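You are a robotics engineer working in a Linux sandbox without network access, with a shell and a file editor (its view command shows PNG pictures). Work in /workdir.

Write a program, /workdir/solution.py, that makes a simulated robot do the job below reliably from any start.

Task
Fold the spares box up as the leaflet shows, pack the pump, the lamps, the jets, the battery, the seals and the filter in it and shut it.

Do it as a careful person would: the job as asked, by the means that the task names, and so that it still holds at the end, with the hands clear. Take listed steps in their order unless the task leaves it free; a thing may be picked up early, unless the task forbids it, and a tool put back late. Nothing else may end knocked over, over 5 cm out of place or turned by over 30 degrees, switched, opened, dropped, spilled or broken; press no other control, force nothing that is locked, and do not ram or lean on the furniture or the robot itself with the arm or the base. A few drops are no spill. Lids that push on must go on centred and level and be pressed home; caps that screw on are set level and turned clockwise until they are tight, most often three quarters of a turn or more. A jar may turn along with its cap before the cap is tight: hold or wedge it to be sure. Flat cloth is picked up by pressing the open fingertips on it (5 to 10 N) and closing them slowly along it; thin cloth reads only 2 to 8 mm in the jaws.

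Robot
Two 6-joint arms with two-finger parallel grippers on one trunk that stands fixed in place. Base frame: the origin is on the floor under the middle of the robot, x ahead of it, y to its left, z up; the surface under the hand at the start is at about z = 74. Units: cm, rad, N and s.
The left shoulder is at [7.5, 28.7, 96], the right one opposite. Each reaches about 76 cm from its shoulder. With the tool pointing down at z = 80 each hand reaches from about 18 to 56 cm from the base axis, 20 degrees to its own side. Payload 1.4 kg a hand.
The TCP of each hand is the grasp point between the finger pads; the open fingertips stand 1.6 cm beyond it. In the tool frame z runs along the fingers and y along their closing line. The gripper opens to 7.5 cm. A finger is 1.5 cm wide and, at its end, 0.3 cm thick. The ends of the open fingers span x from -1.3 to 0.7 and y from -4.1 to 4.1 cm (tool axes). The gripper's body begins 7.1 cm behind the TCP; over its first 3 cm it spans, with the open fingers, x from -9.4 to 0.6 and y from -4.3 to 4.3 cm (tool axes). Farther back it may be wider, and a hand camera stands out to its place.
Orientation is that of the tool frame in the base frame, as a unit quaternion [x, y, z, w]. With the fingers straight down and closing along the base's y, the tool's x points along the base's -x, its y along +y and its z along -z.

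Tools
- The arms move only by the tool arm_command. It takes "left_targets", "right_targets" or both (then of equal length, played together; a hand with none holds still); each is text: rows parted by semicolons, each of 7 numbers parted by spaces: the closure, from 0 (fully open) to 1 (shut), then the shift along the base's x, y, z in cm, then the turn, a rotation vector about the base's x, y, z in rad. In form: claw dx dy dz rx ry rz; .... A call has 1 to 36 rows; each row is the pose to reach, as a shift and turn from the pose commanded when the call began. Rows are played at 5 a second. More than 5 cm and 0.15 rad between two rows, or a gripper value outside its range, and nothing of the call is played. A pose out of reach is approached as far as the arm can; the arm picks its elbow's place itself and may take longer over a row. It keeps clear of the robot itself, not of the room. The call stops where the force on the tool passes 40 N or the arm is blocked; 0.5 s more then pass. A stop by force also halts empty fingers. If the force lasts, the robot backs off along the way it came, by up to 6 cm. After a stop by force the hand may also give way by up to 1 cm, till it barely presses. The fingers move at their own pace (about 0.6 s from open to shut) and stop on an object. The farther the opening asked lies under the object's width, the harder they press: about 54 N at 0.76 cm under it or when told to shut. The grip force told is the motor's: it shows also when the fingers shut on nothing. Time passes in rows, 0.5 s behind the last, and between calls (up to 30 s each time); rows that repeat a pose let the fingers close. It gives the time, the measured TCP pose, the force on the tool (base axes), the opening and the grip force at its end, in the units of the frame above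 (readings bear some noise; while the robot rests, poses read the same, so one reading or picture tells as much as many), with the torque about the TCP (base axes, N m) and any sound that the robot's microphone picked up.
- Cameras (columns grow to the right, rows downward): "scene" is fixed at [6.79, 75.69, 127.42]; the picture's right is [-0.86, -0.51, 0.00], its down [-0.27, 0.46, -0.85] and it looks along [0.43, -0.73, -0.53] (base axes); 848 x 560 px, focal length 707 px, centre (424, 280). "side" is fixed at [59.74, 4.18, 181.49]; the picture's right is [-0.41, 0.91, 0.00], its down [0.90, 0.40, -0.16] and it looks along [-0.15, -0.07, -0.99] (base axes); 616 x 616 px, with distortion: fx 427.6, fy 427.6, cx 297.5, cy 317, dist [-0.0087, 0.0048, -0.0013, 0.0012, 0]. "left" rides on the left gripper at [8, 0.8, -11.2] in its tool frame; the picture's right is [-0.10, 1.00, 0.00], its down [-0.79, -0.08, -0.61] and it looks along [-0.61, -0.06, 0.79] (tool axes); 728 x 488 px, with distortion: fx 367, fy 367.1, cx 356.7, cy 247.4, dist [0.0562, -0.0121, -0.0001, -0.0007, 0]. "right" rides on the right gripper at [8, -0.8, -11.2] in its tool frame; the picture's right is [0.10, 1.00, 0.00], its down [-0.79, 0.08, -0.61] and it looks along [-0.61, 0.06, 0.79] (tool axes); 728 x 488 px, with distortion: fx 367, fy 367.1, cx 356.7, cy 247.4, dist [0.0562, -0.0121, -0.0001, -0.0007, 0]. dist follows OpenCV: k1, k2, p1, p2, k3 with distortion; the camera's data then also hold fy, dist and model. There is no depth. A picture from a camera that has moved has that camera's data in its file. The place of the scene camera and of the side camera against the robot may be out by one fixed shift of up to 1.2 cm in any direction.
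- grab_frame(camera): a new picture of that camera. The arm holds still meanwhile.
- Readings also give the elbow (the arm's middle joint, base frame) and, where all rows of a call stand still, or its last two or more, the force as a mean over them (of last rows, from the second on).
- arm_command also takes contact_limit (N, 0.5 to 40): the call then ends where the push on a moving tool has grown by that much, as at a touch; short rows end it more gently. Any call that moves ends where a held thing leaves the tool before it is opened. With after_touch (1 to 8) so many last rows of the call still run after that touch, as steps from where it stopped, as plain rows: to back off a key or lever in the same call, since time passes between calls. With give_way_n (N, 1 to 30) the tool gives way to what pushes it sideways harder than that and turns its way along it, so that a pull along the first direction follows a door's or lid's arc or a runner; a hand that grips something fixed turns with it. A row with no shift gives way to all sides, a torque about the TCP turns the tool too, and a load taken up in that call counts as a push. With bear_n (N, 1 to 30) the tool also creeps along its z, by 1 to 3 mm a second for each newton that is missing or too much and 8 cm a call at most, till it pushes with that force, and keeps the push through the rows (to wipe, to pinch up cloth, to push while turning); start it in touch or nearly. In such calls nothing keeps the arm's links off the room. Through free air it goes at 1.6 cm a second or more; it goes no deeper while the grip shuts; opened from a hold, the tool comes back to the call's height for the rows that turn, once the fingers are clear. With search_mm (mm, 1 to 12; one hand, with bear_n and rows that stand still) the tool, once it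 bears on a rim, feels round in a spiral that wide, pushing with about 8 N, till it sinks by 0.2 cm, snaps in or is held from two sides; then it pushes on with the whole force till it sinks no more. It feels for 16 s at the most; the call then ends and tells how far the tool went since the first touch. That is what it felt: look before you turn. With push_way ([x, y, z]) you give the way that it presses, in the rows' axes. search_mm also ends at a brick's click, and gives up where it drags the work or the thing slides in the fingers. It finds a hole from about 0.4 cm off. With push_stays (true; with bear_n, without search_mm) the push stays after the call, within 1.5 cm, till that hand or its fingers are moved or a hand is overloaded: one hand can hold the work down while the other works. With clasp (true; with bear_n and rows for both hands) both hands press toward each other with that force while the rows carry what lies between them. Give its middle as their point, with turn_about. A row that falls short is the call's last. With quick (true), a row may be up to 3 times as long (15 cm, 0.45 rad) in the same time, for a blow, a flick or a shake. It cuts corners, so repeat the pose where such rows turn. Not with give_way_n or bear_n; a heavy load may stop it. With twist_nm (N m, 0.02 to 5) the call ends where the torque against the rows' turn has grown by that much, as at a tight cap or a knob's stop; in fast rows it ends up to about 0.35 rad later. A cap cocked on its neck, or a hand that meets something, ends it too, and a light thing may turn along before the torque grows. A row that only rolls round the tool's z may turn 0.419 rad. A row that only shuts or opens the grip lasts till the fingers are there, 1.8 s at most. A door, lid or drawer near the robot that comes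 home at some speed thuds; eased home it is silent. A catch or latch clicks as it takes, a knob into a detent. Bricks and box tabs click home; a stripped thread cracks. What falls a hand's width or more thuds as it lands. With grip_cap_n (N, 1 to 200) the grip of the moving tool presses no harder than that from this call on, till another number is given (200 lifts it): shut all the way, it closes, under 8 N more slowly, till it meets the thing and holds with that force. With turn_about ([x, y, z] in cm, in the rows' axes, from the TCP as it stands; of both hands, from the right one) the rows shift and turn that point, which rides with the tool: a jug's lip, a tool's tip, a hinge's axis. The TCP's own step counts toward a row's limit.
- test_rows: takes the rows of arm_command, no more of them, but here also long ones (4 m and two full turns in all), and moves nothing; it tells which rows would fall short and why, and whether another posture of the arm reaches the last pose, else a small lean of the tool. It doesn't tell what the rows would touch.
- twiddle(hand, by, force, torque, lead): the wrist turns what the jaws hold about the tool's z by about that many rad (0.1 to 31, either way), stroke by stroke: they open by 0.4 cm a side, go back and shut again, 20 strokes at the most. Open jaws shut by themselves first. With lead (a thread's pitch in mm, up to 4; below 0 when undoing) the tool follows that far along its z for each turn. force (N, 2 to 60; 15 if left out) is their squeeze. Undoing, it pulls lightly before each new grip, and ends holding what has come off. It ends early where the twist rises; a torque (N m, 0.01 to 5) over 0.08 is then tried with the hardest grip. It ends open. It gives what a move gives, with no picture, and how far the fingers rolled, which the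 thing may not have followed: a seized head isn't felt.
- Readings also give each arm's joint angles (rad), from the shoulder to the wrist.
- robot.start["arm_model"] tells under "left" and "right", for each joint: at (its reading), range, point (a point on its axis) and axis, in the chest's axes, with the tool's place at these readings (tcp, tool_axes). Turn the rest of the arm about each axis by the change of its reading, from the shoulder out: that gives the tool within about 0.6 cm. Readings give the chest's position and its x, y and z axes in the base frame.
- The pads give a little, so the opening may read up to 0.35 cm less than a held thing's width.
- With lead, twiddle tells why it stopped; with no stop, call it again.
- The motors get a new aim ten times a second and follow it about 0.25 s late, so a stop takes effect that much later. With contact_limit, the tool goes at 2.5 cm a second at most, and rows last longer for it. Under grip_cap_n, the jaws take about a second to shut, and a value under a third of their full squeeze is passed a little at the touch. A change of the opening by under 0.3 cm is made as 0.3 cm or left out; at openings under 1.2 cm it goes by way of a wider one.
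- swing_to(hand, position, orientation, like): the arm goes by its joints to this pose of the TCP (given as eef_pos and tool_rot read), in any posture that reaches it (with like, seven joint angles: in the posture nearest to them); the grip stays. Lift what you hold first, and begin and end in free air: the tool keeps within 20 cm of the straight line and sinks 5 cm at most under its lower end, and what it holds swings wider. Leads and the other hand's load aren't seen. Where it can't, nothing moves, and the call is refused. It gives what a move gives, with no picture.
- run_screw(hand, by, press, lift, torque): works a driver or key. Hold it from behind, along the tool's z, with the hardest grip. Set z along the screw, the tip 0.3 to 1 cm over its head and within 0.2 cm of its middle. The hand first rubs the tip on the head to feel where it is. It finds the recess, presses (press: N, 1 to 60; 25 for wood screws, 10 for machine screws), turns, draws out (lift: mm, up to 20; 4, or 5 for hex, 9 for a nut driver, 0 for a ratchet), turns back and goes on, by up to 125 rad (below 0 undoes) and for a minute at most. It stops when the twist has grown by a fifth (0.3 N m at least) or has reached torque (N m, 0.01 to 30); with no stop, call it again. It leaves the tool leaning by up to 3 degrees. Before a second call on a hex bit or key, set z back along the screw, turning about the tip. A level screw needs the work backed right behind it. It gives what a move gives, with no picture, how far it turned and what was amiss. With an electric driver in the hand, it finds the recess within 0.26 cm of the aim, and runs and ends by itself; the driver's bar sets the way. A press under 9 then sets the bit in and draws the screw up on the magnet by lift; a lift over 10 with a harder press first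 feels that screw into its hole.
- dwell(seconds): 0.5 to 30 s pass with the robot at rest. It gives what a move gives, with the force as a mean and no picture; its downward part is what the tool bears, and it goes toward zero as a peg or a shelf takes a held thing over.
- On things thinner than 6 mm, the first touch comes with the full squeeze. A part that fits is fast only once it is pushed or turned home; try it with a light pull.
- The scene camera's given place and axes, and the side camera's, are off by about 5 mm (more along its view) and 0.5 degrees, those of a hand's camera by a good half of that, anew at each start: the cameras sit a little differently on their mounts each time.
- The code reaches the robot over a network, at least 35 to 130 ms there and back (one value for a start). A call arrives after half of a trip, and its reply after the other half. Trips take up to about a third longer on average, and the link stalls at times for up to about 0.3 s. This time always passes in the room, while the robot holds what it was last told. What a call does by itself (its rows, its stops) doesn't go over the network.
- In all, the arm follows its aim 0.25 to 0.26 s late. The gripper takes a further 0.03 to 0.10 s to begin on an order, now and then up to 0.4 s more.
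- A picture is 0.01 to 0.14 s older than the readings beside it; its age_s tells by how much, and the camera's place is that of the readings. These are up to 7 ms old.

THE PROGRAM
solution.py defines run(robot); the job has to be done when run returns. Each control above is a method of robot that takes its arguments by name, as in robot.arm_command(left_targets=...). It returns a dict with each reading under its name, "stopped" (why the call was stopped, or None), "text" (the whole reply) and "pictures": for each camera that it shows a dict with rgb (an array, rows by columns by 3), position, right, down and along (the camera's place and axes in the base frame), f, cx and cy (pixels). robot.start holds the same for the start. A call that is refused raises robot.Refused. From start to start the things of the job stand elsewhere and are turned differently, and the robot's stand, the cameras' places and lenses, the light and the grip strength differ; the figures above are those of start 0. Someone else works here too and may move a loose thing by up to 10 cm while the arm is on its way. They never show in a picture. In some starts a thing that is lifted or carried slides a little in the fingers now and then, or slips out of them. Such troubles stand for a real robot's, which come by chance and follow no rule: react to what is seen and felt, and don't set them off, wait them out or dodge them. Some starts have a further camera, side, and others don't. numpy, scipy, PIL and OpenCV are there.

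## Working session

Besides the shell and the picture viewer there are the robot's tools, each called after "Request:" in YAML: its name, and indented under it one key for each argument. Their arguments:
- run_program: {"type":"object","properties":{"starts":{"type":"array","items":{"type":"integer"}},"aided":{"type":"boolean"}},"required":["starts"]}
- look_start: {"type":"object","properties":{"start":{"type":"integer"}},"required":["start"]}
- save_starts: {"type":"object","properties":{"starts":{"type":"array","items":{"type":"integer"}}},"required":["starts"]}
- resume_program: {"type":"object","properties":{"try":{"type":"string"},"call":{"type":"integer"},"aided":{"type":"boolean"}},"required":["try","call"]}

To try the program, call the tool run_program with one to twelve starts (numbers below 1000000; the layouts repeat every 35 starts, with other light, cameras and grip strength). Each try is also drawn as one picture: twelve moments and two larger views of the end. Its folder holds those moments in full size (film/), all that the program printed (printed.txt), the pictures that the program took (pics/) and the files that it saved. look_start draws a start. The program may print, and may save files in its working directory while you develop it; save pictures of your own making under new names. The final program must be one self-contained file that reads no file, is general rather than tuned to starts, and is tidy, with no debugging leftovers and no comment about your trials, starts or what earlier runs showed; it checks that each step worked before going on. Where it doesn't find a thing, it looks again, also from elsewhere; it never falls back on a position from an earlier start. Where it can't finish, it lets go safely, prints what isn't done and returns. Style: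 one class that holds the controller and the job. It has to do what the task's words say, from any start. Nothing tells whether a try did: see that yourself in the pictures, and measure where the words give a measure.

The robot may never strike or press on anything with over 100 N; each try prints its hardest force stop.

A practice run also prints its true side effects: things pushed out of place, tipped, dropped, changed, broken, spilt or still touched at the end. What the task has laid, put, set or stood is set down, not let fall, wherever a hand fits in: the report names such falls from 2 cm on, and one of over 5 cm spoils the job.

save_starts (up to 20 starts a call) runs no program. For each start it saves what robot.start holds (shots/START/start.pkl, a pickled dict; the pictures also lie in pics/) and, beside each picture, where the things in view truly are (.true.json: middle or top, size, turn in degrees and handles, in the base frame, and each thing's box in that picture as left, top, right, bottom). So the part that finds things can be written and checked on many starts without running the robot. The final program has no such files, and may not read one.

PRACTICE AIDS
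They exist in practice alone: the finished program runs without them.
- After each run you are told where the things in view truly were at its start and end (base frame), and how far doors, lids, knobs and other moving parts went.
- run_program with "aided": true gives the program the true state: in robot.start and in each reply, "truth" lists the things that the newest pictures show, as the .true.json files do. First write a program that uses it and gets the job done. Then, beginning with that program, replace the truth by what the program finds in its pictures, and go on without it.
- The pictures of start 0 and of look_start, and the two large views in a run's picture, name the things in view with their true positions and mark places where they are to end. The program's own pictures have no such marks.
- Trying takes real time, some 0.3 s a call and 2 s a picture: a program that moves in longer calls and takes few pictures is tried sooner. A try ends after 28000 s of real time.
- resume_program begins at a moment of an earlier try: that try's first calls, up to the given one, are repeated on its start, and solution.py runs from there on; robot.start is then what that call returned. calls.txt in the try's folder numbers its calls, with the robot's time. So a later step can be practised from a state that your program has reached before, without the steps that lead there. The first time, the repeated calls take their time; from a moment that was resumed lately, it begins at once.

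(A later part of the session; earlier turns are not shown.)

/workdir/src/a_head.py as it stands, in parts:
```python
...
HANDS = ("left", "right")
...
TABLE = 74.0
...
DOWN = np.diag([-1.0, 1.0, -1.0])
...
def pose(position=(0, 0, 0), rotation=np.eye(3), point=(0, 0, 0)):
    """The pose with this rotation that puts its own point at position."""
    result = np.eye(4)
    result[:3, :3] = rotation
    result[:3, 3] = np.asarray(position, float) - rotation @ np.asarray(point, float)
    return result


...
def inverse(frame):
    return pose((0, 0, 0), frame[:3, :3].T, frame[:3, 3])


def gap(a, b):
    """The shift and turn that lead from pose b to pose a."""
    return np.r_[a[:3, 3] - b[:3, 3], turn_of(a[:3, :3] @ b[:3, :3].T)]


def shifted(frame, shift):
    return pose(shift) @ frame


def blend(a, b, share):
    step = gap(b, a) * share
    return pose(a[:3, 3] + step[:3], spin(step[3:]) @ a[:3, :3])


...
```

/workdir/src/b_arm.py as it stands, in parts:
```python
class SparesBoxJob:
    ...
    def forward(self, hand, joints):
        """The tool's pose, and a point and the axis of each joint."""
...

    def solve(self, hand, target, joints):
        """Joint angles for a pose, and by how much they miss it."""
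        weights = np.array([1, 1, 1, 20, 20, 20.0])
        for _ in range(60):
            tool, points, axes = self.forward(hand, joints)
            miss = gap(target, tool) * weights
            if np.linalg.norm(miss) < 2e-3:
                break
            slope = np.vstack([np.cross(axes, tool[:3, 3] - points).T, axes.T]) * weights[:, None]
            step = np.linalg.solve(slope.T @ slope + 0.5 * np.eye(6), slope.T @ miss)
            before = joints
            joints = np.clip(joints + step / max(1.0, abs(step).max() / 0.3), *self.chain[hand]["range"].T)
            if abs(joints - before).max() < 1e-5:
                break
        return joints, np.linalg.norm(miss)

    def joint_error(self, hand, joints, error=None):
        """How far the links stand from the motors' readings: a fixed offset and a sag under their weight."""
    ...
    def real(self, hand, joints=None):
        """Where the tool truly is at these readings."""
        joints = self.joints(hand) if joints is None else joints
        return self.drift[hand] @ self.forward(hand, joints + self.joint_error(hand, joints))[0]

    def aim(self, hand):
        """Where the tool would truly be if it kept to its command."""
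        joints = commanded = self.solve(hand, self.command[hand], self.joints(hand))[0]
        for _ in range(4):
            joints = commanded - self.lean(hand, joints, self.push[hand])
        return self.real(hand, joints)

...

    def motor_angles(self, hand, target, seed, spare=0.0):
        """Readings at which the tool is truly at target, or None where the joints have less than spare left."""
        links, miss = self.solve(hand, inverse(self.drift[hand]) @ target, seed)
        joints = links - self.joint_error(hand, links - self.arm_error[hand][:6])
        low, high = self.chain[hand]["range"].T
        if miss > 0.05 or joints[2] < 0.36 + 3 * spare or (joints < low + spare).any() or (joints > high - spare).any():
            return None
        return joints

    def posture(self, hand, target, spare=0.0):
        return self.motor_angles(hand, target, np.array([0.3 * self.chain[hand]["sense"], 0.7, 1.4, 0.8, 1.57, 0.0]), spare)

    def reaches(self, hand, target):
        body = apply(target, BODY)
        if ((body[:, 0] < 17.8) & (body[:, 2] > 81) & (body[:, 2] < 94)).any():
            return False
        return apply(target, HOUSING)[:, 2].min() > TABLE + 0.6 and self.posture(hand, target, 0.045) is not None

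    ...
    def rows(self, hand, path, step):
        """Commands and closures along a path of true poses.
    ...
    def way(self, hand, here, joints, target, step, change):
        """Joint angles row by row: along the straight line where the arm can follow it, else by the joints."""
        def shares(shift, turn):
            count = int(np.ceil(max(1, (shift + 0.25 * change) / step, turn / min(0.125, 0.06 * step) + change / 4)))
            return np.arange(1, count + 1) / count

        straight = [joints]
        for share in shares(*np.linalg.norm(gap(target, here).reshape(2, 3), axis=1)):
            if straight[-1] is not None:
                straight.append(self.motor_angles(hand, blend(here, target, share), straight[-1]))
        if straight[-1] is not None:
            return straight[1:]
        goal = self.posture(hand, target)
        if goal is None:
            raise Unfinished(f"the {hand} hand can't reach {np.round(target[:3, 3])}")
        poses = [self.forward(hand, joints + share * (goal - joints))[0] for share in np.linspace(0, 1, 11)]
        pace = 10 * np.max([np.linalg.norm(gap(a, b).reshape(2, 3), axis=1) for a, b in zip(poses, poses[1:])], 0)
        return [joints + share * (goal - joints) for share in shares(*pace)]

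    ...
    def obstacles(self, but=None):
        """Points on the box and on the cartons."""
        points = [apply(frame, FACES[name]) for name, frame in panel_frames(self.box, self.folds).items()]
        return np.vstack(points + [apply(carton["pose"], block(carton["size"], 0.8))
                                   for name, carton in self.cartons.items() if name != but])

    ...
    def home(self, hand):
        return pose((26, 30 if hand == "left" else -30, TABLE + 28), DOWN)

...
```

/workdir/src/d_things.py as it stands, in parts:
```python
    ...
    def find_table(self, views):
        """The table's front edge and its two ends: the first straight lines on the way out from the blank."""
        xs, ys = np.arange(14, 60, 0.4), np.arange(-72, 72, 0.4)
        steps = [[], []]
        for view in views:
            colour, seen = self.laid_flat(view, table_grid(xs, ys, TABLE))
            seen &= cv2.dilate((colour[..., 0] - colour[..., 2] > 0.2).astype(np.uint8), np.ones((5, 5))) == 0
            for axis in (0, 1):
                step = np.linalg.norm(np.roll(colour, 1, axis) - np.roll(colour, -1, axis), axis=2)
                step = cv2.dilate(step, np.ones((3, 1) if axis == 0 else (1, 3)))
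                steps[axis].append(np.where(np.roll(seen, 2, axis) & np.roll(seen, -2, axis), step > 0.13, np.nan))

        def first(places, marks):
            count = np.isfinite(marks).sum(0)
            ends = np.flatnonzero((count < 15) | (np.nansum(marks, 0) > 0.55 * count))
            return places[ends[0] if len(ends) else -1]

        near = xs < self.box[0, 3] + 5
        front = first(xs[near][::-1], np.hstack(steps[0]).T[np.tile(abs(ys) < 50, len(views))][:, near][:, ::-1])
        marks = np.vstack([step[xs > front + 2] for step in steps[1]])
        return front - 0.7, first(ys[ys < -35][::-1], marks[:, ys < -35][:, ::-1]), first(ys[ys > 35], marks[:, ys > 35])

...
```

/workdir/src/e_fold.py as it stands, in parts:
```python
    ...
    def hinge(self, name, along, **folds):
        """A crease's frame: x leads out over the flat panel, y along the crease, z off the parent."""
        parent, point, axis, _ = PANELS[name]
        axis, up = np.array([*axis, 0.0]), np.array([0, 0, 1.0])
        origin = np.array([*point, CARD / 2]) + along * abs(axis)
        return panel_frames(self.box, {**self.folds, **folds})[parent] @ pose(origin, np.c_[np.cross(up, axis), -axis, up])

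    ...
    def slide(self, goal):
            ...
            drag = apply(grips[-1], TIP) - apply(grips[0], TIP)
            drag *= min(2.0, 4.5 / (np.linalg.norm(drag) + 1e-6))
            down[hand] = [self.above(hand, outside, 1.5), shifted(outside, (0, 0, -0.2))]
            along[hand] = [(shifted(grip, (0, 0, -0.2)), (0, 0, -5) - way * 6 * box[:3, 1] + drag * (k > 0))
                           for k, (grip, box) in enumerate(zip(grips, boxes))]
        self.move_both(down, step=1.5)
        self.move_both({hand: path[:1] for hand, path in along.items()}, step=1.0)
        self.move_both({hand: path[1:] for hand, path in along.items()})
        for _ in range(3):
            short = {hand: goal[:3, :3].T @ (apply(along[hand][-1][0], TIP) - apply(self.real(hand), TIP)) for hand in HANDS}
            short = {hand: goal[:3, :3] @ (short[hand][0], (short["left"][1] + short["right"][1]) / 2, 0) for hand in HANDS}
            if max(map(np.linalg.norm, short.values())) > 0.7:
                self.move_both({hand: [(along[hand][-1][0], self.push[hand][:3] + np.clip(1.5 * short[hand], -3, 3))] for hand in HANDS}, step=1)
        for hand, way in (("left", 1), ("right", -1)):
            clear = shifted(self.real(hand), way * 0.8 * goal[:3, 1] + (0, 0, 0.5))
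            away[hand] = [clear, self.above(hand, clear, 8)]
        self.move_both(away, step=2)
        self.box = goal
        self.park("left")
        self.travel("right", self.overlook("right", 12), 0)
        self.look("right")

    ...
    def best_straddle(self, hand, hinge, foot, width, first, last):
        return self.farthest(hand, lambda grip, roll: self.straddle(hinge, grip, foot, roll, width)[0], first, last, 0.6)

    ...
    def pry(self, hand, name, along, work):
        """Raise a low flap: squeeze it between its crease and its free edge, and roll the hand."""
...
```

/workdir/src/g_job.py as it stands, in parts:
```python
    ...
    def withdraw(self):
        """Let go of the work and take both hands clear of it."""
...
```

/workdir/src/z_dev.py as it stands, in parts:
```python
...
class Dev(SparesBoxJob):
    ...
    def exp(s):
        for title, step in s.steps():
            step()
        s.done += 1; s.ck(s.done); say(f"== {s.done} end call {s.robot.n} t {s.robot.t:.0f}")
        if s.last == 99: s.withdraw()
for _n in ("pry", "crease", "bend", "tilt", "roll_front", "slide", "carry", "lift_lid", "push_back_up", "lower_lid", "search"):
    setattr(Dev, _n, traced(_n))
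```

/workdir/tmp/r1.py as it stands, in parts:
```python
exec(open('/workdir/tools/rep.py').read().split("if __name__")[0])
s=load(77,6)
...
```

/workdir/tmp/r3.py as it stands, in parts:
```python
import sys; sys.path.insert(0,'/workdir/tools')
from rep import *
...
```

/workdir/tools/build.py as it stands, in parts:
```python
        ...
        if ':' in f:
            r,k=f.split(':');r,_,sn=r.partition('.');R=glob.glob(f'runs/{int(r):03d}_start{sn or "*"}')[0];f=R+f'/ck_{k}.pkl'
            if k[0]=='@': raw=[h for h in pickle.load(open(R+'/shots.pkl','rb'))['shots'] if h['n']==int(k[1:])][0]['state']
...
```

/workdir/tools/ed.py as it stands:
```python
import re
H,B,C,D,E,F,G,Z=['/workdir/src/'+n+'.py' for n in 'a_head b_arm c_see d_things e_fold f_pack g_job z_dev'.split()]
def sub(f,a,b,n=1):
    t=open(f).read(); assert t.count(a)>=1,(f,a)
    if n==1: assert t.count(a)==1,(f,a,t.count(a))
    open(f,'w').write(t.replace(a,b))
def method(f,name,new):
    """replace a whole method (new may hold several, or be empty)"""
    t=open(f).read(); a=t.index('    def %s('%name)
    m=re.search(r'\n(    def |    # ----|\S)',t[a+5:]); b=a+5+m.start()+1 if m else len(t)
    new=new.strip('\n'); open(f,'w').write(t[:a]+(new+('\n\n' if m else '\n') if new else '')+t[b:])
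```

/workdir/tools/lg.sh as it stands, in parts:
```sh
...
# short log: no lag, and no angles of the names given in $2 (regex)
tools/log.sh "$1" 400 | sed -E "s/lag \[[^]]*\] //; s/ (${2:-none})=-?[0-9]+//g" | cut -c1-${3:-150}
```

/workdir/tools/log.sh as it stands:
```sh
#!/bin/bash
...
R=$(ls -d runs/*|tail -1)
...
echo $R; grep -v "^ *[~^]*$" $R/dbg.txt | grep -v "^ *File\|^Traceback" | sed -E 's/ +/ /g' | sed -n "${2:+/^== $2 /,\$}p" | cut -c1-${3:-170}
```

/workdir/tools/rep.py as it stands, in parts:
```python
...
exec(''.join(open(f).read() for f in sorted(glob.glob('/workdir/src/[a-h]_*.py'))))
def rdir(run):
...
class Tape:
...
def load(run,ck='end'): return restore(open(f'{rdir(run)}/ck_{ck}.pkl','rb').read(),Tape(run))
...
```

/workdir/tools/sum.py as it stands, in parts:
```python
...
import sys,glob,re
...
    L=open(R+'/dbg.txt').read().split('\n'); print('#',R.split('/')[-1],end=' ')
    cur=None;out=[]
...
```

```bash
cd /workdir; python3 - <<'E'
t=open('tools/sum.py').read()
t=t.replace("""for n in sys.argv[1:]:
    R=glob.glob('/workdir/runs/%03d_*'%int(n))[0]; L=""","""A=sys.argv[1:] or [sorted(glob.glob('/workdir/runs/*'))[-1].split('/')[-1][:3]]
for R in [r for n in A for r in sorted(glob.glob('/workdir/runs/%03d_*'%int(n)))]:
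    L=""")
open('tools/sum.py','w').write(t)
t=open('tools/rep.py').read()
t=t.replace("def rdir(run): return glob.glob('/workdir/runs/%03d_*'%int(run))[0]","def rdir(run):\n    n,_,st=str(run).partition('.');return glob.glob('/workdir/runs/%03d_start%s'%(int(n),st or '*'))[0]")
open('tools/rep.py','w').write(t)
t=open('tools/build.py').read()
t=t.replace("R=glob.glob(f'runs/{r}_*')[0]","r,_,sn=r.partition('.');R=glob.glob(f'runs/{int(r):03d}_start{sn or \"*\"}')[0]")
open('tools/build.py','w').write(t)
open('tools/log.sh','w').write('''#!/bin/bash
# log.sh [NNN[.start]] [from-step] [width]
R=$(ls -d runs/*|tail -1)
if [ -n "$1" ]; then N=$(printf %03d $((10#${1%%.*}))); S='*'; [[ $1 == *.* ]] && S=${1##*.}; R=$(ls -d runs/${N}_start$S|head -1); fi
echo $R; grep -v "^ *[~^]*$" $R/dbg.txt | grep -v "^ *File\\|^Traceback" | sed -E 's/ +/ /g' | sed -n "${2:+/^== $2 /,\\$}p" | cut -c1-${3:-170}
''')
E
python3 tools/sum.py 93; for r in 93.0 93.12 93.22; do tools/log.sh $r | tail -14; done
```

```text
# 093_start0 | 0@0: T 27.7 -63.2 59.6 m1 box 48.56 -2.89 12.86 | 1@48: je>T ba>T | 2@73: p SL 
   <run_path>.Unfinished: the right hand can't reach [52. -5. 78.]
# 093_start12 | 0@0: T 23.3 -70. 53.2 m-1 box  50.18 -11.25 33.95 | 1@48: pu>T ba>T se>T | 2@85: p SL p c b cy | 3@146: | 4@163: p p c b | 5@204: 
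   <run_path>.Unfinished: the right hand can't reach [ 26. -30. 102.]
# 093_start22 | 0@0: T 32.9 -48.4 35.2 m1 box 46.63 9.99 -4.62 | 1@48: s? 
   <run_path>.Unfinished: the right hand can't reach [ 26. -30. 102.]
# 093_start8 | 0@0: T 21.3 -64.8 58.8 m1 box 44.12 -9.45 43.22 | 1@48: pu>T la>T fi>T | 2@89: p SL SL E! p 
   <run_path>.Unfinished: the right hand can't reach [52. -4. 78.]
 plan battery right lean 0 span 2.2 open 5.2 goal [ 47.7 -34.2] 
 73 see battery(47.7,-34.0) m0.04 e(0.4,0.3,1)
== 2 the right side call 73 t 92
 73 t=92 pry right S+ far side
 73 t=92 slide
 75 look r (48.6,-3.1,13) sh 0.87/243 dr -0.0,-0.1,-0.1 err 0.0,0.0,0.8 S+=0 
 84 look r (39.2,0.1,-5) sh 0.92/330 dr 0.2,-0.1,-0.1 err -0.0,-0.0,0.8 S+=-0(0) 
 87 look r (39.2,0.1,-5) sh 0.92/329 dr -0.0,-0.2,-0.1 err -0.0,0.0,0.9 S+=-0(0) 
 self.settle(hand, shifted(stance[0], (0, 0, height)), axes=(1, 1, 0))
 self.move(hand, shifted(self.aim(hand), miss))
 return self.play({hand: self.rows(hand, path, step)}, **options)
 way = self.way(hand, here, joints, target, step, change)
 raise Unfinished(f"the {hand} hand can't reach {np.round(target[:3, 3])}")
<run_path>.Unfinished: the right hand can't reach [52. -5. 78.]
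 177 look r (38.4,0.1,-6) sh 0.87/281 dr -0.0,0.2,-0.2 err 0.5,-0.2,0.2 S+=19(21) F-=83(89) 
 179 t=276 pry right S+ far side
 187 look r (38.4,0.1,-6) sh 0.86/267 dr -0.1,0.1,-0.1 err 0.5,-0.2,0.1 S+=39(38) F-=83(89) 
 189 t=295 crease right S+ far side
 194 look r (37.6,0.5,-7) sh 0.72/230 dr 0.0,-0.0,-0.1 err 0.6,-0.0,-0.1 S+=69(69) F-=84(88) 
 196 t=313 bend right S+
 202 look r (37.4,0.3,-7) sh 0.78/257 dr -0.3,0.3,-0.4 err 0.5,-0.2,0.2 S+=87(86) 
== 5 the left front ear call 204 t 332
 self.travel(hand, self.home(hand), 0, lowest=12)
 return self.move(hand, *unload, *out, closure, *over, target, *then)
 return self.play({hand: self.rows(hand, path, step)}, **options)
 way = self.way(hand, here, joints, target, step, change)
 raise Unfinished(f"the {hand} hand can't reach {np.round(target[:3, 3])}")
<run_path>.Unfinished: the right hand can't reach [ 26. -30. 102.]
== 1 making room on the table call 48 t 47
 48 t=47 search lamps
 52 see lamps?
 54 see lamps?
 56 see lamps?
 58 see lamps?
 60 see lamps?
 62 see lamps?
 self.travel(hand, self.home(hand), 0, lowest=12)
 return self.move(hand, *unload, *out, closure, *over, target, *then)
 return self.play({hand: self.rows(hand, path, step)}, **options)
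 way = self.way(hand, here, joints, target, step, change)
 raise Unfinished(f"the {hand} hand can't reach {np.round(target[:3, 3])}")
<run_path>.Unfinished: the right hand can't reach [ 26. -30. 102.]
```

```bash
cd /workdir; python3 - <<'E'
import sys; sys.path.insert(0,'/workdir/tools')
from ed import *
sub(B,'''    def solve(self, hand, target, joints):
        """Joint angles for a pose, and by how much they miss it."""''','''    def solve(self, hand, target, joints, error=0.0):
        """Joint angles that come nearest to a pose, and by how much they miss it."""''')
sub(B,'''            tool, points, axes = self.forward(hand, joints)
            miss = gap(target, tool) * weights''','''            tool, points, axes = self.forward(hand, joints + error)
            miss = gap(target, tool) * weights''')
sub(B,'''            step = np.linalg.solve(slope.T @ slope + 0.5 * np.eye(6), slope.T @ miss)
            before = joints
            joints = np.clip(joints + step / max(1.0, abs(step).max() / 0.3), *self.chain[hand]["range"].T)
            if abs(joints - before).max() < 1e-5:
''','''            pull = slope.T @ miss
            slope *= ~(((joints <= low) & (pull < 0)) | ((joints >= high) & (pull > 0)))
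            step = np.linalg.solve(slope.T @ slope + 0.5 * np.eye(6), slope.T @ miss)
            before = joints
            joints = np.clip(joints + step / max(1.0, abs(step).max() / 0.3), low, high)
            if abs(joints - before).max() < 1e-4:
''')
sub(B,'''        weights = np.array([1, 1, 1, 20, 20, 20.0])
        for _ in range(60):''','''        weights, (low, high) = np.array([1, 1, 1, 20, 20, 20.0]), limits or self.chain[hand]["range"].T
        for _ in range(40):''')
sub(B,'def solve(self, hand, target, joints, error=0.0):','def solve(self, hand, target, joints, error=0.0, limits=None):')
method(B,'motor_angles','''
    def motor_angles(self, hand, target, joints, spare=0.01):
        """Readings that bring the tool truly nearest to target, with spare left to each joint's ends, and their miss."""
        low, high = self.chain[hand]["range"].T
        limits = np.maximum(low + spare, (-9, -9, 0.36 + 3 * spare, -9, -9, -9)), high - spare
        for _ in range(2):
            joints, miss = self.solve(hand, inverse(self.drift[hand]) @ target, joints, self.joint_error(hand, joints), limits)
            if miss > 6:
                break
        return joints, miss
''')
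sub(B,'def posture(self, hand, target, spare=0.0):','def posture(self, hand, target, spare=0.01):')
sub(B,'self.posture(hand, target, 0.045) is not None','self.posture(hand, target, 0.045)[1] < 0.05')
sub(B,'''            if straight[-1] is not None:
                straight.append(self.motor_angles(hand, blend(here, target, share), straight[-1]))
        if straight[-1] is not None:
            return straight[1:]
        goal = self.posture(hand, target)
        if goal is None:
''','''            step_angles, miss = self.motor_angles(hand, blend(here, target, share), straight[-1])
            straight.append(step_angles)
            if miss > 1.0:
                break
        else:
            return straight[1:]
        goal, miss = self.posture(hand, target)
        if miss > 4.0:
''')
sub(B,'return pose((26, 30 if hand == "left" else -30, TABLE + 28), DOWN)','return pose((30, 30 if hand == "left" else -30, TABLE + 26), DOWN)')
sub(D,'''        return front - 0.7, first(ys[ys < -35][::-1], marks[:, ys < -35][:, ::-1]), first(ys[ys > 35], marks[:, ys > 35])''',
'''        blank = self.obstacles()[:, 1]
        right, left = ys < min(-35, blank.min() - 3), ys > max(35, blank.max() + 3)
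        return front - 0.7, first(ys[right][::-1], marks[:, right][:, ::-1]), first(ys[left], marks[:, left])''')
sub(Z,'''        if s.last == 99: s.withdraw()
''','''        if s.last == 99: s.withdraw()
''')
E
cat > tmp/r4.py <<'E'
import sys,time; sys.path.insert(0,'/workdir/tools')
from rep import *
for r in ('93.12','93.22','93.0'):
    s=load(r)
    print(s.chain['right']['range'].T if r=='93.12' else '')
    for h in HANDS:
        for p in ((26,30,28),(30,30,26),(28,32,24)):
            t=pose((p[0],p[1]*(1 if h=='left' else -1),TABLE+p[2]),DOWN); print(r,h,p,*s.posture(h,t),s.reaches(h,t))
t0=time.time(); print(s.best_straddle('right',s.hinge(('side',1),-4),0.3,5.3,-3.3,46)[1:],time.time()-t0)
E
python3 tmp/r4.py | cut -c1-110
```

```text
[[-2.58 -1.54  0.03 -1.54  0.03 -2.06]
 [ 3.02  2.06  3.05  1.54  3.11  2.06]]
93.12 left (26, 30, 28) [-0.01 -0.09  1.77  1.51  1.55 -0.  ] 0.00027500608015288905 False
93.12 left (30, 30, 26) [-0.01  0.05  1.7   1.42  1.55 -0.  ] 0.00021784937488776668 True
93.12 left (28, 32, 24) [-0.09 -0.02  1.86  1.34  1.55 -0.08] 0.00024630989750448095 True
93.12 right (26, 30, 28) [-0.02 -0.06  1.71  1.53  1.55  0.07] 0.6319896184596334 False
93.12 right (30, 30, 26) [-0.02  0.1   1.62  1.48  1.55  0.07] 0.00020963872661716628 True
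93.12 right (28, 32, 24) [-0.09  0.02  1.78  1.4   1.55 -0.01] 0.00024001522347547125 True

93.22 left (26, 30, 28) [ 0.03 -0.11  1.77  1.44  1.56  0.01] 1.4824681465622463e-05 True
93.22 left (30, 30, 26) [0.03 0.03 1.71 1.36 1.56 0.01] 1.1335921247489471e-05 True
93.22 left (28, 32, 24) [-0.05 -0.04  1.86  1.28  1.56 -0.07] 1.2466696473201866e-05 True
93.22 right (26, 30, 28) [-0.04 -0.09  1.77  1.53  1.56 -0.01] 0.18704862151322763 False
93.22 right (30, 30, 26) [-0.04  0.06  1.7   1.45  1.56 -0.01] 7.066427684986322e-05 True
93.22 right (28, 32, 24) [-0.11 -0.02  1.85  1.37  1.56 -0.09] 7.988265183818814e-05 True

93.0 left (26, 30, 28) [ 0.02 -0.09  1.76  1.46  1.59 -0.05] 0.00027078369156227725 True
93.0 left (30, 30, 26) [ 0.02  0.05  1.7   1.38  1.59 -0.05] 0.0002133523913900498 True
93.0 left (28, 32, 24) [-0.06 -0.03  1.85  1.3   1.59 -0.12] 0.00024101940000619356 True
93.0 right (26, 30, 28) [-0.02 -0.07  1.73  1.51  1.55  0.02] 0.00014233931466646572 False
93.0 right (30, 30, 26) [-0.02  0.07  1.67  1.43  1.55  0.02] 0.00011174872598008684 True
93.0 right (28, 32, 24) [-0.09 -0.01  1.83  1.35  1.55 -0.06] 0.00012673677391941877 True
(array([[-0.  , -1.  ,  0.  ],
       [-0.98,  0.  ,  0.21],
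       [-0.21,  0.  , -0.98]]), np.float64(46.0)) 0.026401519775390625
```

```bash
cd /workdir; python3 tools/build.py -
```

```text
2052 lines
```

Request:
run_program:
  starts: [0,12,8,22,4]
  aided: true

```text
start 0: the program ran to its end; ended at 1213 s after 735 calls; force stops 2, the hardest at 40 N; side effects: none; picture: runs/094_start0/film.png
truly, at the start (base frame, cm): spares box middle [48.6, -3.1, 74.1], turned 12.0 degrees; pump middle [38.9, 40.3, 75.0], turned -166.0 degrees; spares box inside top [48.6, -2.9, 74.3], turned 12.0 degrees; lamps middle [66.6, 22.5, 74.8], turned -5.0 degrees; jets middle [44.0, 34.9, 74.9], turned -174.0 degrees; battery middle [47.0, -28.8, 75.0], turned 62.0 degrees; seals middle [31.8, -30.3, 74.8], turned -78.0 degrees; filter middle [57.1, -44.1, 75.0], turned -160.0 degrees; spares box left front ear middle [38.4, -16.3, 74.1], turned to -0.0 degrees (shut 90.0, open 0.0); spares box left side middle [36.1, -5.8, 74.1], turned to 0.0 degrees (shut 90.0, open 0.0); spares box front wall middle [50.9, -13.6, 74.1], turned to -0.0 degrees (shut 90.0, open 0.0); spares box wall top middle [51.6, -16.6, 74.1], turned to -0.0 degrees (shut 90.0, open 0.0); spares box inner wall middle [52.2, -19.4, 74.1], turned to -0.0 degrees (shut 90.0, open 0.0); spares box left back ear middle [33.8, 4.7, 74.1], turned to 0.0 degrees (shut 90.0, open 0.0); spares box left lid wing middle [32.5, 15.4, 74.1], turned to 0.0 degrees (shut 90.0, open 0.0); spares box back wall middle [46.3, 7.5, 74.1], turned to -0.0 degrees (shut 90.0, open 0.0)
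truly, at the end (base frame, cm): spares box middle [40.1, 0.2, 74.1], turned -5.0 degrees; pump middle [35.4, 5.2, 75.3], turned 86.0 degrees; spares box inside top [40.1, 0.4, 74.3], turned -5.0 degrees; lamps middle [40.1, 0.1, 75.1], turned -95.0 degrees; jets middle [46.6, 3.7, 75.2], turned 85.0 degrees; battery middle [34.3, -2.1, 75.3], turned 85.0 degrees; seals middle [45.5, -4.0, 75.1], turned -95.0 degrees; filter middle [47.2, -37.5, 75.0], turned 170.0 degrees; spares box lid flap middle [42.2, 23.4, 89.8], turned to 59.4 degrees (shut 90.0, open 0.0); spares box left lid wing middle [32.1, 17.9, 84.4], turned to 92.0 degrees (shut 90.0, open 0.0); spares box lid middle [41.7, 18.1, 82.6], turned to 0.2 degrees (shut 90.0, open 0.0); spares box right lid wing middle [51.3, 16.1, 84.4], turned to 89.4 degrees (shut 90.0, open 0.0); spares box right front ear middle [46.6, -8.2, 76.8], turned to 89.6 degrees (shut 90.0, open 0.0); spares box left back ear middle [33.6, 8.7, 76.8], turned to 89.0 degrees (shut 90.0, open 0.0); spares box wall top middle [39.4, -7.6, 79.5], turned to 87.0 degrees (shut 90.0, open 0.0); spares box front wall middle [39.4, -7.9, 76.8], turned to 89.5 degrees (shut 90.0, open 0.0)
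truly, parts that move: spares box left front ear turns from 90 (shut) to 0 (open) degrees: -0 at the start, -16.6 to 152.2 on the way, 89.6 at the end; spares box left side turns from 90 (shut) to 0 (open) degrees: 0 at the start, 0 to 143.6 on the way, 89.4 at the end; spares box front wall turns from 90 (shut) to 0 (open) degrees: -0 at the start, -0 to 90.5 on the way, 89.5 at the end; spares box wall top turns from 90 (shut) to 0 (open) degrees: -0 at the start, -0.1 to 97 on the way, 87 at the end; spares box inner wall turns from 90 (shut) to 0 (open) degrees: -0 at the start, -0.1 to 109.4 on the way, 92.2 at the end; spares box left back ear turns from 90 (shut) to 0 (open) degrees: 0 at the start, -16.9 to 152.1 on the way, 89 at the end; spares box left lid wing turns from 90 (shut) to 0 (open) degrees: 0 at the start, 0 to 155.7 on the way, 92 at the end; spares box back wall turns from 90 (shut) to 0 (open) degrees: -0 at the start, -3.6 to 90.5 on the way, 40.9 at the end
ution.py", line 1824, in pack
    raise Unfinished(f"the {name} doesn't get into the box")
<run_path>.Unfinished: the filter doesn't get into the box

start 12: the program ran to its end; ended at 990 s after 561 calls; force stops 2, the hardest at 40 N; side effects: none; picture: runs/094_start12/film.png
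truly, at the start (base frame, cm): spares box middle [49.8, 11.0, 74.1], turned 146.0 degrees; pump middle [32.4, 30.5, 75.0], turned -161.0 degrees; spares box inside top [49.7, 10.8, 74.3], turned 146.0 degrees; lamps middle [43.4, 38.9, 74.8], turned 114.0 degrees; jets middle [58.9, 39.9, 74.9], turned -109.0 degrees; battery middle [30.3, -27.4, 75.0], turned 12.0 degrees; seals middle [52.4, -27.1, 74.8], turned -141.0 degrees; filter middle [68.6, -27.0, 75.0], turned -96.0 degrees; spares box lid middle [37.9, -6.5, 74.1], turned to 0.0 degrees (shut 90.0, open 0.0); spares box lid flap middle [32.4, -14.7, 74.1], turned to 0.0 degrees (shut 90.0, open 0.0); spares box right lid wing middle [28.0, -0.2, 74.1], turned to 0.0 degrees (shut 90.0, open 0.0); spares box back wall middle [43.7, 2.0, 74.1], turned to -0.0 degrees (shut 90.0, open 0.0); spares box right side middle [39.2, 18.1, 74.1], turned to 0.0 degrees (shut 90.0, open 0.0); spares box left lid wing middle [47.5, -13.4, 74.1], turned to 0.0 degrees (shut 90.0, open 0.0); spares box right back ear middle [33.1, 9.2, 74.1], turned to 0.0 degrees (shut 90.0, open 0.0); spares box right front ear middle [45.2, 27.0, 74.1], turned to -0.0 degrees (shut 90.0, open 0.0)
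truly, at the end (base frame, cm): spares box middle [38.5, -4.3, 74.2], turned -178.0 degrees; pump middle [30.8, 32.8, 75.0], turned -173.0 degrees; spares box inside top [38.5, -4.5, 74.3], turned -178.0 degrees; lamps middle [43.4, 38.9, 74.8], turned 114.0 degrees; jets middle [58.9, 39.9, 74.9], turned -109.0 degrees; battery middle [28.1, -41.6, 75.0], turned -27.0 degrees; seals middle [44.5, -42.2, 74.8], turned 163.0 degrees; filter middle [68.6, -27.0, 75.0], turned -96.0 degrees; spares box wall top middle [38.3, 3.5, 79.5], turned to 89.5 degrees (shut 90.0, open 0.0); spares box front wall middle [38.3, 3.8, 76.8], turned to 89.5 degrees (shut 90.0, open 0.0); spares box inner wall middle [38.3, 3.1, 76.9], turned to 89.7 degrees (shut 90.0, open 0.0); spares box right front ear middle [31.0, 3.3, 76.8], turned to 89.6 degrees (shut 90.0, open 0.0); spares box left front ear middle [45.5, 3.7, 76.8], turned to 89.6 degrees (shut 90.0, open 0.0); spares box right side middle [28.3, -4.6, 76.8], turned to 89.2 degrees (shut 90.0, open 0.0); spares box left side middle [48.6, -4.1, 76.8], turned to 90.1 degrees (shut 90.0, open 0.0); spares box right lid wing middle [29.5, -26.1, 76.2], turned to 92.6 degrees (shut 90.0, open 0.0)
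truly, parts that move: spares box lid turns from 90 (shut) to 0 (open) degrees: 0 at the start, -1.9 to 108 on the way, -1.9 at the end; spares box lid flap turns from 90 (shut) to 0 (open) degrees: 0 at the start, -0.1 to 172 on the way, 172 at the end; spares box right lid wing turns from 90 (shut) to 0 (open) degrees: 0 at the start, 0 to 156.9 on the way, 92.6 at the end; spares box back wall turns from 90 (shut) to 0 (open) degrees: -0 at the start, -2.4 to 7.2 on the way, 0 at the end; spares box right side turns from 90 (shut) to 0 (open) degrees: 0 at the start, 0 to 144.6 on the way, 89.2 at the end; spares box left lid wing turns from 90 (shut) to 0 (open) degrees: 0 at the start, 0 to 124.1 on the way, 78.8 at the end; spares box right back ear turns from 90 (shut) to 0 (open) degrees: 0 at the start, -19.2 to 152.2 on the way, 89 at the end; spares box right front ear turns from 90 (shut) to 0 (open) degrees: -0 at the start, -19 to 152.6 on the way, 89.6 at the end
le "solution.py", line 1623, in raise_back
    raise Unfinished("the back wall doesn't stay up")
<run_path>.Unfinished: the back wall doesn't stay up

start 8: the program ran to its end; ended at 162 s after 121 calls; force stops 0; side effects: none; picture: runs/094_start8/film.png
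truly, at the start (base frame, cm): spares box middle [45.0, -8.5, 74.1], turned 45.0 degrees; pump middle [35.8, 27.3, 75.0], turned -117.0 degrees; spares box inside top [44.9, -8.4, 74.3], turned 45.0 degrees; lamps middle [57.7, 23.5, 74.8], turned 148.0 degrees; jets middle [55.0, 43.0, 74.9], turned 149.0 degrees; battery middle [36.5, -42.8, 75.0], turned 2.0 degrees; seals middle [36.7, -34.8, 74.8], turned -116.0 degrees; filter middle [51.2, -32.6, 75.0], turned 167.0 degrees; spares box left side middle [35.9, -17.6, 74.1], turned to 0.0 degrees (shut 90.0, open 0.0); spares box left front ear middle [43.6, -25.2, 74.1], turned to -0.0 degrees (shut 90.0, open 0.0); spares box left back ear middle [28.3, -10.0, 74.1], turned to 0.0 degrees (shut 90.0, open 0.0); spares box front wall middle [52.7, -16.2, 74.1], turned to -0.0 degrees (shut 90.0, open 0.0); spares box wall top middle [54.8, -18.3, 74.1], turned to -0.0 degrees (shut 90.0, open 0.0); spares box inner wall middle [56.9, -20.4, 74.1], turned to -0.0 degrees (shut 90.0, open 0.0); spares box back wall middle [37.3, -0.9, 74.1], turned to -0.0 degrees (shut 90.0, open 0.0); spares box left lid wing middle [21.5, -1.7, 74.1], turned to 0.0 degrees (shut 90.0, open 0.0)
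truly, at the end (base frame, cm): spares box middle [41.0, 2.3, 74.1], turned -9.0 degrees; pump middle [37.6, 42.6, 75.0], turned -159.0 degrees; spares box inside top [41.0, 2.5, 74.3], turned -9.0 degrees; lamps middle [46.6, 43.3, 74.8], turned -164.0 degrees; jets middle [55.0, 43.0, 74.9], turned 149.0 degrees; battery middle [36.5, -42.8, 75.0], turned 2.0 degrees; seals middle [36.7, -34.8, 74.8], turned -116.0 degrees; filter middle [47.6, -37.7, 75.0], turned 168.0 degrees; spares box right side middle [53.7, 0.4, 74.3], turned to 3.9 degrees (shut 90.0, open 0.0); spares box right front ear middle [52.0, -10.3, 74.3], turned to 0.1 degrees (shut 90.0, open 0.0); spares box right back ear middle [55.3, 11.0, 74.3], turned to 0.0 degrees (shut 90.0, open 0.0); spares box front wall middle [39.4, -8.4, 74.2], turned to 0.1 degrees (shut 90.0, open 0.0); spares box wall top middle [38.9, -11.4, 74.2], turned to -0.0 degrees (shut 90.0, open 0.0); spares box inner wall middle [38.5, -14.3, 74.2], turned to -0.0 degrees (shut 90.0, open 0.0); spares box back wall middle [42.7, 13.0, 74.2], turned to 0.0 degrees (shut 90.0, open 0.0); leaflet middle [78.9, 6.6, 87.3], turned -94.0 degrees
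truly, parts that move: spares box left side turns from 90 (shut) to 0 (open) degrees: 0 at the start, 0 to 0.2 on the way, 0.2 at the end; spares box left front ear turns from 90 (shut) to 0 (open) degrees: -0 at the start, -0 to 0.1 on the way, 0.1 at the end; spares box left back ear turns from 90 (shut) to 0 (open) degrees: 0 at the start, 0 to 0 on the way, 0 at the end; spares box front wall turns from 90 (shut) to 0 (open) degrees: -0 at the start, -0 to 0.1 on the way, 0.1 at the end; spares box wall top turns from 90 (shut) to 0 (open) degrees: -0 at the start, -0 to -0 on the way, -0 at the end; spares box inner wall turns from 90 (shut) to 0 (open) degrees: -0 at the start, -0 to -0 on the way, -0 at the end; spares box back wall turns from 90 (shut) to 0 (open) degrees: -0 at the start, -0 to 0.1 on the way, 0 at the end; spares box left lid wing turns from 90 (shut) to 0 (open) degrees: 0 at the start, 0 to 0.2 on the way, 0.2 at the end
^
Refused: row 2 steps farther than a row can; nothing moved

start 22: the program ran to its end; ended at 129 s after 99 calls; force stops 0; side effects: spares box right side is still touched; picture: runs/094_start22/film.png
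truly, at the start (base frame, cm): spares box middle [46.6, 8.9, 74.1], turned -6.0 degrees; pump middle [40.0, 53.7, 75.0], turned -102.0 degrees; spares box inside top [46.7, 9.1, 74.3], turned -6.0 degrees; lamps middle [55.8, 48.0, 74.8], turned -65.0 degrees; jets middle [74.8, 33.2, 74.9], turned 77.0 degrees; battery middle [65.7, -10.7, 75.0], turned 132.0 degrees; seals middle [67.4, -21.0, 74.8], turned -64.0 degrees; filter middle [47.3, -29.6, 75.0], turned -47.0 degrees; spares box left lid wing middle [37.1, 31.4, 74.1], turned to 0.0 degrees (shut 90.0, open 0.0); spares box lid flap middle [49.8, 39.7, 74.1], turned to 0.0 degrees (shut 90.0, open 0.0); spares box lid middle [48.8, 29.9, 74.1], turned to 0.0 degrees (shut 90.0, open 0.0); spares box left back ear middle [35.0, 20.9, 74.1], turned to 0.0 degrees (shut 90.0, open 0.0)
truly, at the end (base frame, cm): spares box middle [39.5, -1.9, 74.2], turned -5.0 degrees; pump middle [40.0, 53.7, 75.0], turned -102.0 degrees; spares box inside top [39.5, -1.7, 74.3], turned -5.0 degrees; lamps middle [48.2, 51.1, 74.8], turned -152.0 degrees; jets middle [74.8, 33.2, 74.9], turned 77.0 degrees; battery middle [39.3, -31.0, 75.0], turned 178.0 degrees; seals middle [67.4, -21.0, 74.8], turned -64.0 degrees; filter middle [47.3, -29.6, 75.0], turned -47.0 degrees; spares box right side middle [52.2, -3.0, 74.2], turned to 0.1 degrees (shut 90.0, open 0.0); spares box right front ear middle [51.3, -13.7, 74.2], turned to 0.0 degrees (shut 90.0, open 0.0); spares box front wall middle [38.5, -12.6, 74.2], turned to 0.2 degrees (shut 90.0, open 0.0); spares box right back ear middle [53.2, 7.7, 74.2], turned to 0.0 degrees (shut 90.0, open 0.0); spares box wall top middle [38.2, -15.6, 74.2], turned to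 -0.0 degrees (shut 90.0, open 0.0); spares box inner wall middle [38.0, -18.5, 74.2], turned to -0.0 degrees (shut 90.0, open 0.0); spares box back wall middle [40.4, 8.9, 74.2], turned to -0.0 degrees (shut 90.0, open 0.0); spares box left side middle [26.7, -0.7, 74.2], turned to 0.0 degrees (shut 90.0, open 0.0)
truly, parts that move: spares box left lid wing turns from 90 (shut) to 0 (open) degrees: 0 at the start, 0 to 0.1 on the way, 0.1 at the end; spares box lid flap turns from 90 (shut) to 0 (open) degrees: 0 at the start, -0.1 to 0 on the way, -0 at the end; spares box lid turns from 90 (shut) to 0 (open) degrees: 0 at the start, 0 to 0 on the way, 0 at the end; spares box left back ear turns from 90 (shut) to 0 (open) degrees: 0 at the start, 0 to 0 on the way, 0 at the end; spares box left side turns from 90 (shut) to 0 (open) degrees: 0 at the start, 0 to 0 on the way, 0 at the end; spares box back wall turns from 90 (shut) to 0 (open) degrees: -0 at the start, -0 to -0 on the way, -0 at the end; spares box inner wall turns from 90 (shut) to 0 (open) degrees: -0 at the start, -0 to -0 on the way, -0 at the end; spares box wall top turns from 90 (shut) to 0 (open) degrees: -0 at the start, -0 to -0 on the way, -0 at the end
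in way
    raise Unfinished(f"the {hand} hand can't reach {np.round(target[:3, 3])}")
<run_path>.Unfinished: the right hand can't reach [53. -6. 78.]

start 4: the program ran to its end; ended at 134 s after 104 calls; force stops 0; side effects: none; picture: runs/094_start4/film.png
truly, at the start (base frame, cm): spares box middle [47.5, 1.4, 74.1], turned -35.0 degrees; pump middle [36.8, 29.2, 75.0], turned -128.0 degrees; spares box inside top [47.6, 1.6, 74.3], turned -35.0 degrees; lamps middle [52.3, 40.0, 74.8], turned 10.0 degrees; jets middle [70.5, 52.1, 74.9], turned -178.0 degrees; battery middle [48.9, -38.0, 75.0], turned -58.0 degrees; seals middle [35.1, -21.3, 74.8], turned -89.0 degrees; filter middle [50.6, -28.8, 75.0], turned 84.0 degrees; spares box inner wall middle [38.0, -12.4, 74.1], turned to -0.0 degrees (shut 90.0, open 0.0); spares box wall top middle [39.7, -9.9, 74.1], turned to -0.0 degrees (shut 90.0, open 0.0); spares box left front ear middle [30.9, -0.2, 74.1], turned to -0.0 degrees (shut 90.0, open 0.0); spares box front wall middle [41.4, -7.5, 74.1], turned to -0.0 degrees (shut 90.0, open 0.0); spares box left side middle [37.0, 8.7, 74.1], turned to 0.0 degrees (shut 90.0, open 0.0); spares box right front ear middle [52.0, -14.7, 74.1], turned to -0.0 degrees (shut 90.0, open 0.0); spares box right side middle [58.1, -5.8, 74.1], turned to 0.0 degrees (shut 90.0, open 0.0); spares box left back ear middle [43.1, 17.6, 74.1], turned to 0.0 degrees (shut 90.0, open 0.0)
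truly, at the end (base frame, cm): spares box middle [39.4, -0.5, 74.2], turned -6.0 degrees; pump middle [40.0, 42.1, 75.0], turned -160.0 degrees; spares box inside top [39.4, -0.3, 74.3], turned -6.0 degrees; lamps middle [47.8, 43.5, 74.8], turned 19.0 degrees; jets middle [70.5, 52.1, 74.9], turned -178.0 degrees; battery middle [48.9, -38.0, 75.0], turned -58.0 degrees; seals middle [35.1, -29.3, 74.8], turned -178.0 degrees; filter middle [50.6, -28.8, 75.0], turned 84.0 degrees; spares box right side middle [52.1, -1.8, 74.2], turned to 0.2 degrees (shut 90.0, open 0.0); spares box right front ear middle [51.0, -12.5, 74.2], turned to 0.0 degrees (shut 90.0, open 0.0); spares box front wall middle [38.2, -11.2, 74.2], turned to 0.0 degrees (shut 90.0, open 0.0); spares box right back ear middle [53.3, 8.9, 74.2], turned to 0.1 degrees (shut 90.0, open 0.0); spares box wall top middle [37.9, -14.2, 74.2], turned to 0.0 degrees (shut 90.0, open 0.0); spares box inner wall middle [37.6, -17.1, 74.2], turned to -0.0 degrees (shut 90.0, open 0.0); spares box back wall middle [40.5, 10.3, 74.1], turned to -0.0 degrees (shut 90.0, open 0.0); spares box right lid wing middle [53.4, 19.6, 74.2], turned to 0.2 degrees (shut 90.0, open 0.0)
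truly, parts that move: spares box inner wall turns from 90 (shut) to 0 (open) degrees: -0 at the start, -0 to -0 on the way, -0 at the end; spares box wall top turns from 90 (shut) to 0 (open) degrees: -0 at the start, -0 to -0 on the way, 0 at the end; spares box left front ear turns from 90 (shut) to 0 (open) degrees: -0 at the start, -0 to -0 on the way, 0 at the end; spares box front wall turns from 90 (shut) to 0 (open) degrees: -0 at the start, -0 to -0 on the way, 0 at the end; spares box left side turns from 90 (shut) to 0 (open) degrees: 0 at the start, 0 to 0.2 on the way, 0.2 at the end; spares box right front ear turns from 90 (shut) to 0 (open) degrees: -0 at the start, -0 to -0 on the way, 0 at the end; spares box right side turns from 90 (shut) to 0 (open) degrees: 0 at the start, 0 to 0.2 on the way, 0.2 at the end; spares box left back ear turns from 90 (shut) to 0 (open) degrees: 0 at the start, 0 to 0 on the way, 0 at the end
in way
    raise Unfinished(f"the {hand} hand can't reach {np.round(target[:3, 3])}")
<run_path>.Unfinished: the right hand can't reach [52. -5. 78.]
```

```bash
cd /workdir; python3 tools/sum.py
```

```text
# 094_start0 | 0@0: T 27.3 -63.2 60.  m1 box 48.3 -2.96 12.93 | 1@48: je>T ba>T | 2@74: p SL p p c b | 3@140: | 4@156: p cy [STOP] p p c b cy b | 5@234: | 6@252: t R (k, k) | 7@296: | 8@315: | 9@325: p p p c [blk] c [blk] c cy [blk] c [blk] c cy | 10@433: p p p p p c [STOP] c c | 11@512: p p L | 12@556: U | 13@569: pu s? | 14@593: la | 15@608: je | 16@627: ba | 17@642: se | 18@656: fi>T fi>T fi>T fi>T fi>T fi>T 
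   <run_path>.Unfinished: the filter doesn't get into the box
# 094_start12 | 0@0: T 23.3 -69.6 53.2 m-1 box  50.18 -11.32 33.91 | 1@48: pu>T ba>T se>T | 2@85: p SL p c b | 3@138: | 4@155: p p p c [blk] b | 5@211: | 6@228: t cy R (k, k) | 7@280: | 8@297: | 9@321: p [STOP] p [STOP] c c | 10@361: p p p p c [blk] c [blk] c cy [blk] | 11@445: p p L L | 12@499: U U cy U 
   <run_path>.Unfinished: the back wall doesn't stay up
# 094_start22 | 0@0: T 32.9 -48.4 71.2 m1 box 46.62 10.  -4.48 | 1@48: la>T ba>T | 2@81: p SL E! 
   <run_path>.Unfinished: the right hand can't reach [53. -6. 78.]
# 094_start4 | 0@0: T 27.3 -71.6 70.  m1 box 47.43 1.84 -33.78 | 1@48: pu>T la>T se>T | 2@87: p SL 
   <run_path>.Unfinished: the right hand can't reach [52. -5. 78.]
# 094_start8 | 0@0: T 21.3 -65.2 58.8 m1 box 44.18 -9.5  43.19 | 1@48: pu>T la>T fi>T | 2@90: p SL p 
   REFUSED arm_command row 2 steps farther than a row can; nothing moved
```

```bash
cd /workdir; for r in 94.4 94.22 94.8; do tools/log.sh $r 2 | tail -12 | cut -c1-130; done; cat > tmp/r4.py <<'E'
import sys,time; sys.path.insert(0,'/workdir/tools')
from rep import *
for r in ('94.4','94.22','94.8'):
    s=load(r); h='right'
    print(r,'joints',s.joints(h),'cmd',s.solve(h,s.command[h],s.joints(h)),'err',s.joint_error(h,s.joints(h)))
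    print(' real',s.real(h)[:3,3],'aim',s.aim(h)[:3,3],s.reaches(h,s.aim(h)),s.posture(h,s.aim(h)),s.motor_angles(h,s.aim(h),s.joints(h)))
E
python3 tmp/r4.py
```

```text
== 2 the right side call 87 t 105
 87 t=105 pry right S+ far side
 87 t=105 slide
 89 look r (47.3,2.0,-34) sh 0.88/305 dr -0.2,-0.0,-0.0 err -0.2,0.6,0.6 S+=1 
 98 look r (39.2,-0.1,-6) sh 0.89/346 dr -0.2,0.1,0.0 err -0.2,0.4,-0.0 S+=1(0) 
 101 look r (39.2,0.0,-6) sh 0.89/344 dr -0.3,0.2,0.0 err -0.2,0.5,0.0 S+=1(0) 
 self.settle(hand, shifted(stance[0], (0, 0, height)), axes=(1, 1, 0))
 self.move(hand, shifted(self.aim(hand), miss))
 return self.play({hand: self.rows(hand, path, step)}, **options)
 way = self.way(hand, here, joints, target, step, change)
 raise Unfinished(f"the {hand} hand can't reach {np.round(target[:3, 3])}")
<run_path>.Unfinished: the right hand can't reach [52. -5. 78.]
== 2 the right side call 81 t 101
 81 t=101 pry right S+ far side
 81 t=101 slide
 83 look r (46.4,10.0,-6) sh 0.84/269 dr -0.1,-0.2,-0.3 err -0.2,1.1,0.1 S+=1 
 93 look r (39.4,-1.0,-5) sh 0.86/323 dr -0.5,0.1,-0.2 err -0.1,0.9,-0.2 S+=0(0) 
 96 look r (39.2,-0.9,-5) sh 0.82/304 dr -0.1,0.1,0.2 err -0.3,1.0,-0.4 S+=2(0) 
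 self.settle(hand, shifted(stance[0], (0, 0, height)), axes=(1, 1, 0))
 self.move(hand, shifted(self.aim(hand), miss))
 return self.play({hand: self.rows(hand, path, step)}, **options)
 way = self.way(hand, here, joints, target, step, change)
 raise Unfinished(f"the {hand} hand can't reach {np.round(target[:3, 3])}")
<run_path>.Unfinished: the right hand can't reach [53. -6. 78.]
 92 look r (44.3,-9.5,44) sh 0.98/200 dr 0.1,0.2,0.3 err -0.7,-1.0,-0.6 S+=0 
 103 look r (40.2,1.6,-10) sh 0.88/290 dr 0.3,0.0,0.1 err -0.7,-0.8,-0.7 S+=2(0) 
 106 look r (40.3,1.8,-9) sh 0.62/208 dr -0.1,0.1,0.2 err -0.6,-0.6,-0.4 S+=3(0) 
 118 look r (40.3,1.7,-10) sh 0.90/327 dr -0.2,0.4,0.2 err -0.7,-0.6,-0.6 S+=7(4) 
 120 t=161 pry right S+ far side
REFUSED arm_command row 2 steps farther than a row can; nothing moved
 r = super().play(rows, **options)
 self.take(self.robot.arm_command(**texts, **options))
 r = f(**kw)
Refused: row 2 steps farther than a row can; nothing moved
94.4 joints [ 0.46  1.36  0.43  1.33  1.34 -1.  ] cmd (array([ 0.46,  1.36,  0.43,  1.32,  1.34, -1.  ]), np.float64(0.0001201889659857515)) err [ 0.02 -0.   -0.   -0.02  0.02  0.03]
 real [51.37 -5.84 77.46] aim [51.82 -5.64 77.7 ] False (array([ 0.46,  1.36,  0.43,  1.32,  1.34, -1.  ]), np.float64(0.00015205063578392768)) (array([ 0.46,  1.36,  0.43,  1.32,  1.34, -1.  ]), np.float64(0.00032049962561897657))
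94.22 joints [ 0.45  1.38  0.43  1.39  1.36 -1.02] cmd (array([ 0.44,  1.37,  0.42,  1.37,  1.36, -1.02]), np.float64(0.00013312071889143553)) err [ 0.03 -0.01 -0.   -0.05  0.    0.01]
 real [51.26 -6.61 77.11] aim [51.96 -6.44 77.74] False (array([ 0.44,  1.37,  0.42,  1.37,  1.36, -1.02]), np.float64(0.00021513254289139014)) (array([ 0.44,  1.37,  0.42,  1.37,  1.36, -1.02]), np.float64(0.00026459236171419437))
94.8 joints [ 0.47  1.    0.91  0.87  1.2  -0.93] cmd (array([ 0.47,  0.98,  0.95,  0.86,  1.2 , -0.93]), np.float64(5.3658378818817495e-06)) err [-0.02  0.02 -0.01  0.08  0.03  0.01]
 real [52.75 -4.23 82.82] aim [52.36 -4.56 82.72] True (array([ 0.47,  0.98,  0.95,  0.86,  1.2 , -0.93]), np.float64(2.6094727682686692e-05)) (array([ 0.47,  0.98,  0.95,  0.86,  1.2 , -0.93]), np.float64(0.00013607705990382606))
```

```bash
cd /workdir; python3 - <<'E'
import sys; sys.path.insert(0,'/workdir/tools')
from ed import *
sub(B,'''            pull = slope.T @ miss
            slope *= ~(((joints <= low) & (pull < 0)) | ((joints >= high) & (pull > 0)))
            step = np.linalg.solve(slope.T @ slope + 0.5 * np.eye(6), slope.T @ miss)
''','''            for _ in range(3):
                step = np.linalg.solve(slope.T @ slope + 0.5 * np.eye(6), slope.T @ miss)
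                barred = ((joints <= low) & (step < 0)) | ((joints >= high) & (step > 0))
                if not barred.any():
                    break
                slope *= ~barred
''')
E
cat > tmp/r4.py <<'E'
import sys,time; sys.path.insert(0,'/workdir/tools')
from rep import *
s=load('94.4'); h='right'
for d in (0.2,0.5,1,2,4):
    t=shifted(s.aim(h),(d,d/2,0)); print(d,*s.posture(h,t),*s.motor_angles(h,t,s.joints(h)))
s=load('94.8')
import types
def play(self,rows,**o):
    prev=self.command[h]
    for t,c,f in rows[h]: print(gap(t,prev),c); prev=t
    raise SystemExit
s.play=types.MethodType(play,s); s.watcher=h
s.pry('right',('side',1),-4,'far side')
E
python3 tmp/r4.py
```

```text
0.2 [ 0.46  1.38  0.39  1.33  1.34 -1.  ] 0.0872236608004235 [ 0.46  1.38  0.39  1.33  1.34 -1.  ] 0.08722688606721408
0.5 [ 0.46  1.38  0.39  1.32  1.34 -1.  ] 0.29863326774287835 [ 0.46  1.38  0.39  1.32  1.34 -1.  ] 0.29863460517401413
1 [ 0.46  1.38  0.39  1.31  1.34 -1.  ] 0.6506569238438821 [ 0.46  1.38  0.39  1.31  1.34 -1.  ] 0.6506579125414679
2 [ 0.46  1.38  0.39  1.28  1.34 -1.  ] 1.353639088270727 [ 0.46  1.38  0.39  1.28  1.34 -1.  ] 1.353640050277633
4 [ 0.46  1.38  0.39  1.22  1.34 -1.  ] 2.7565914094699195 [ 0.46  1.38  0.39  1.22  1.34 -1.  ] 2.756592691405803
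[ 0.14  0.03 -2.39 -0.09  0.05 -0.02] 0.13931916068349592
[ 0.03 -0.03 -2.4  -0.09  0.04 -0.02] 0.13931916068349592
```

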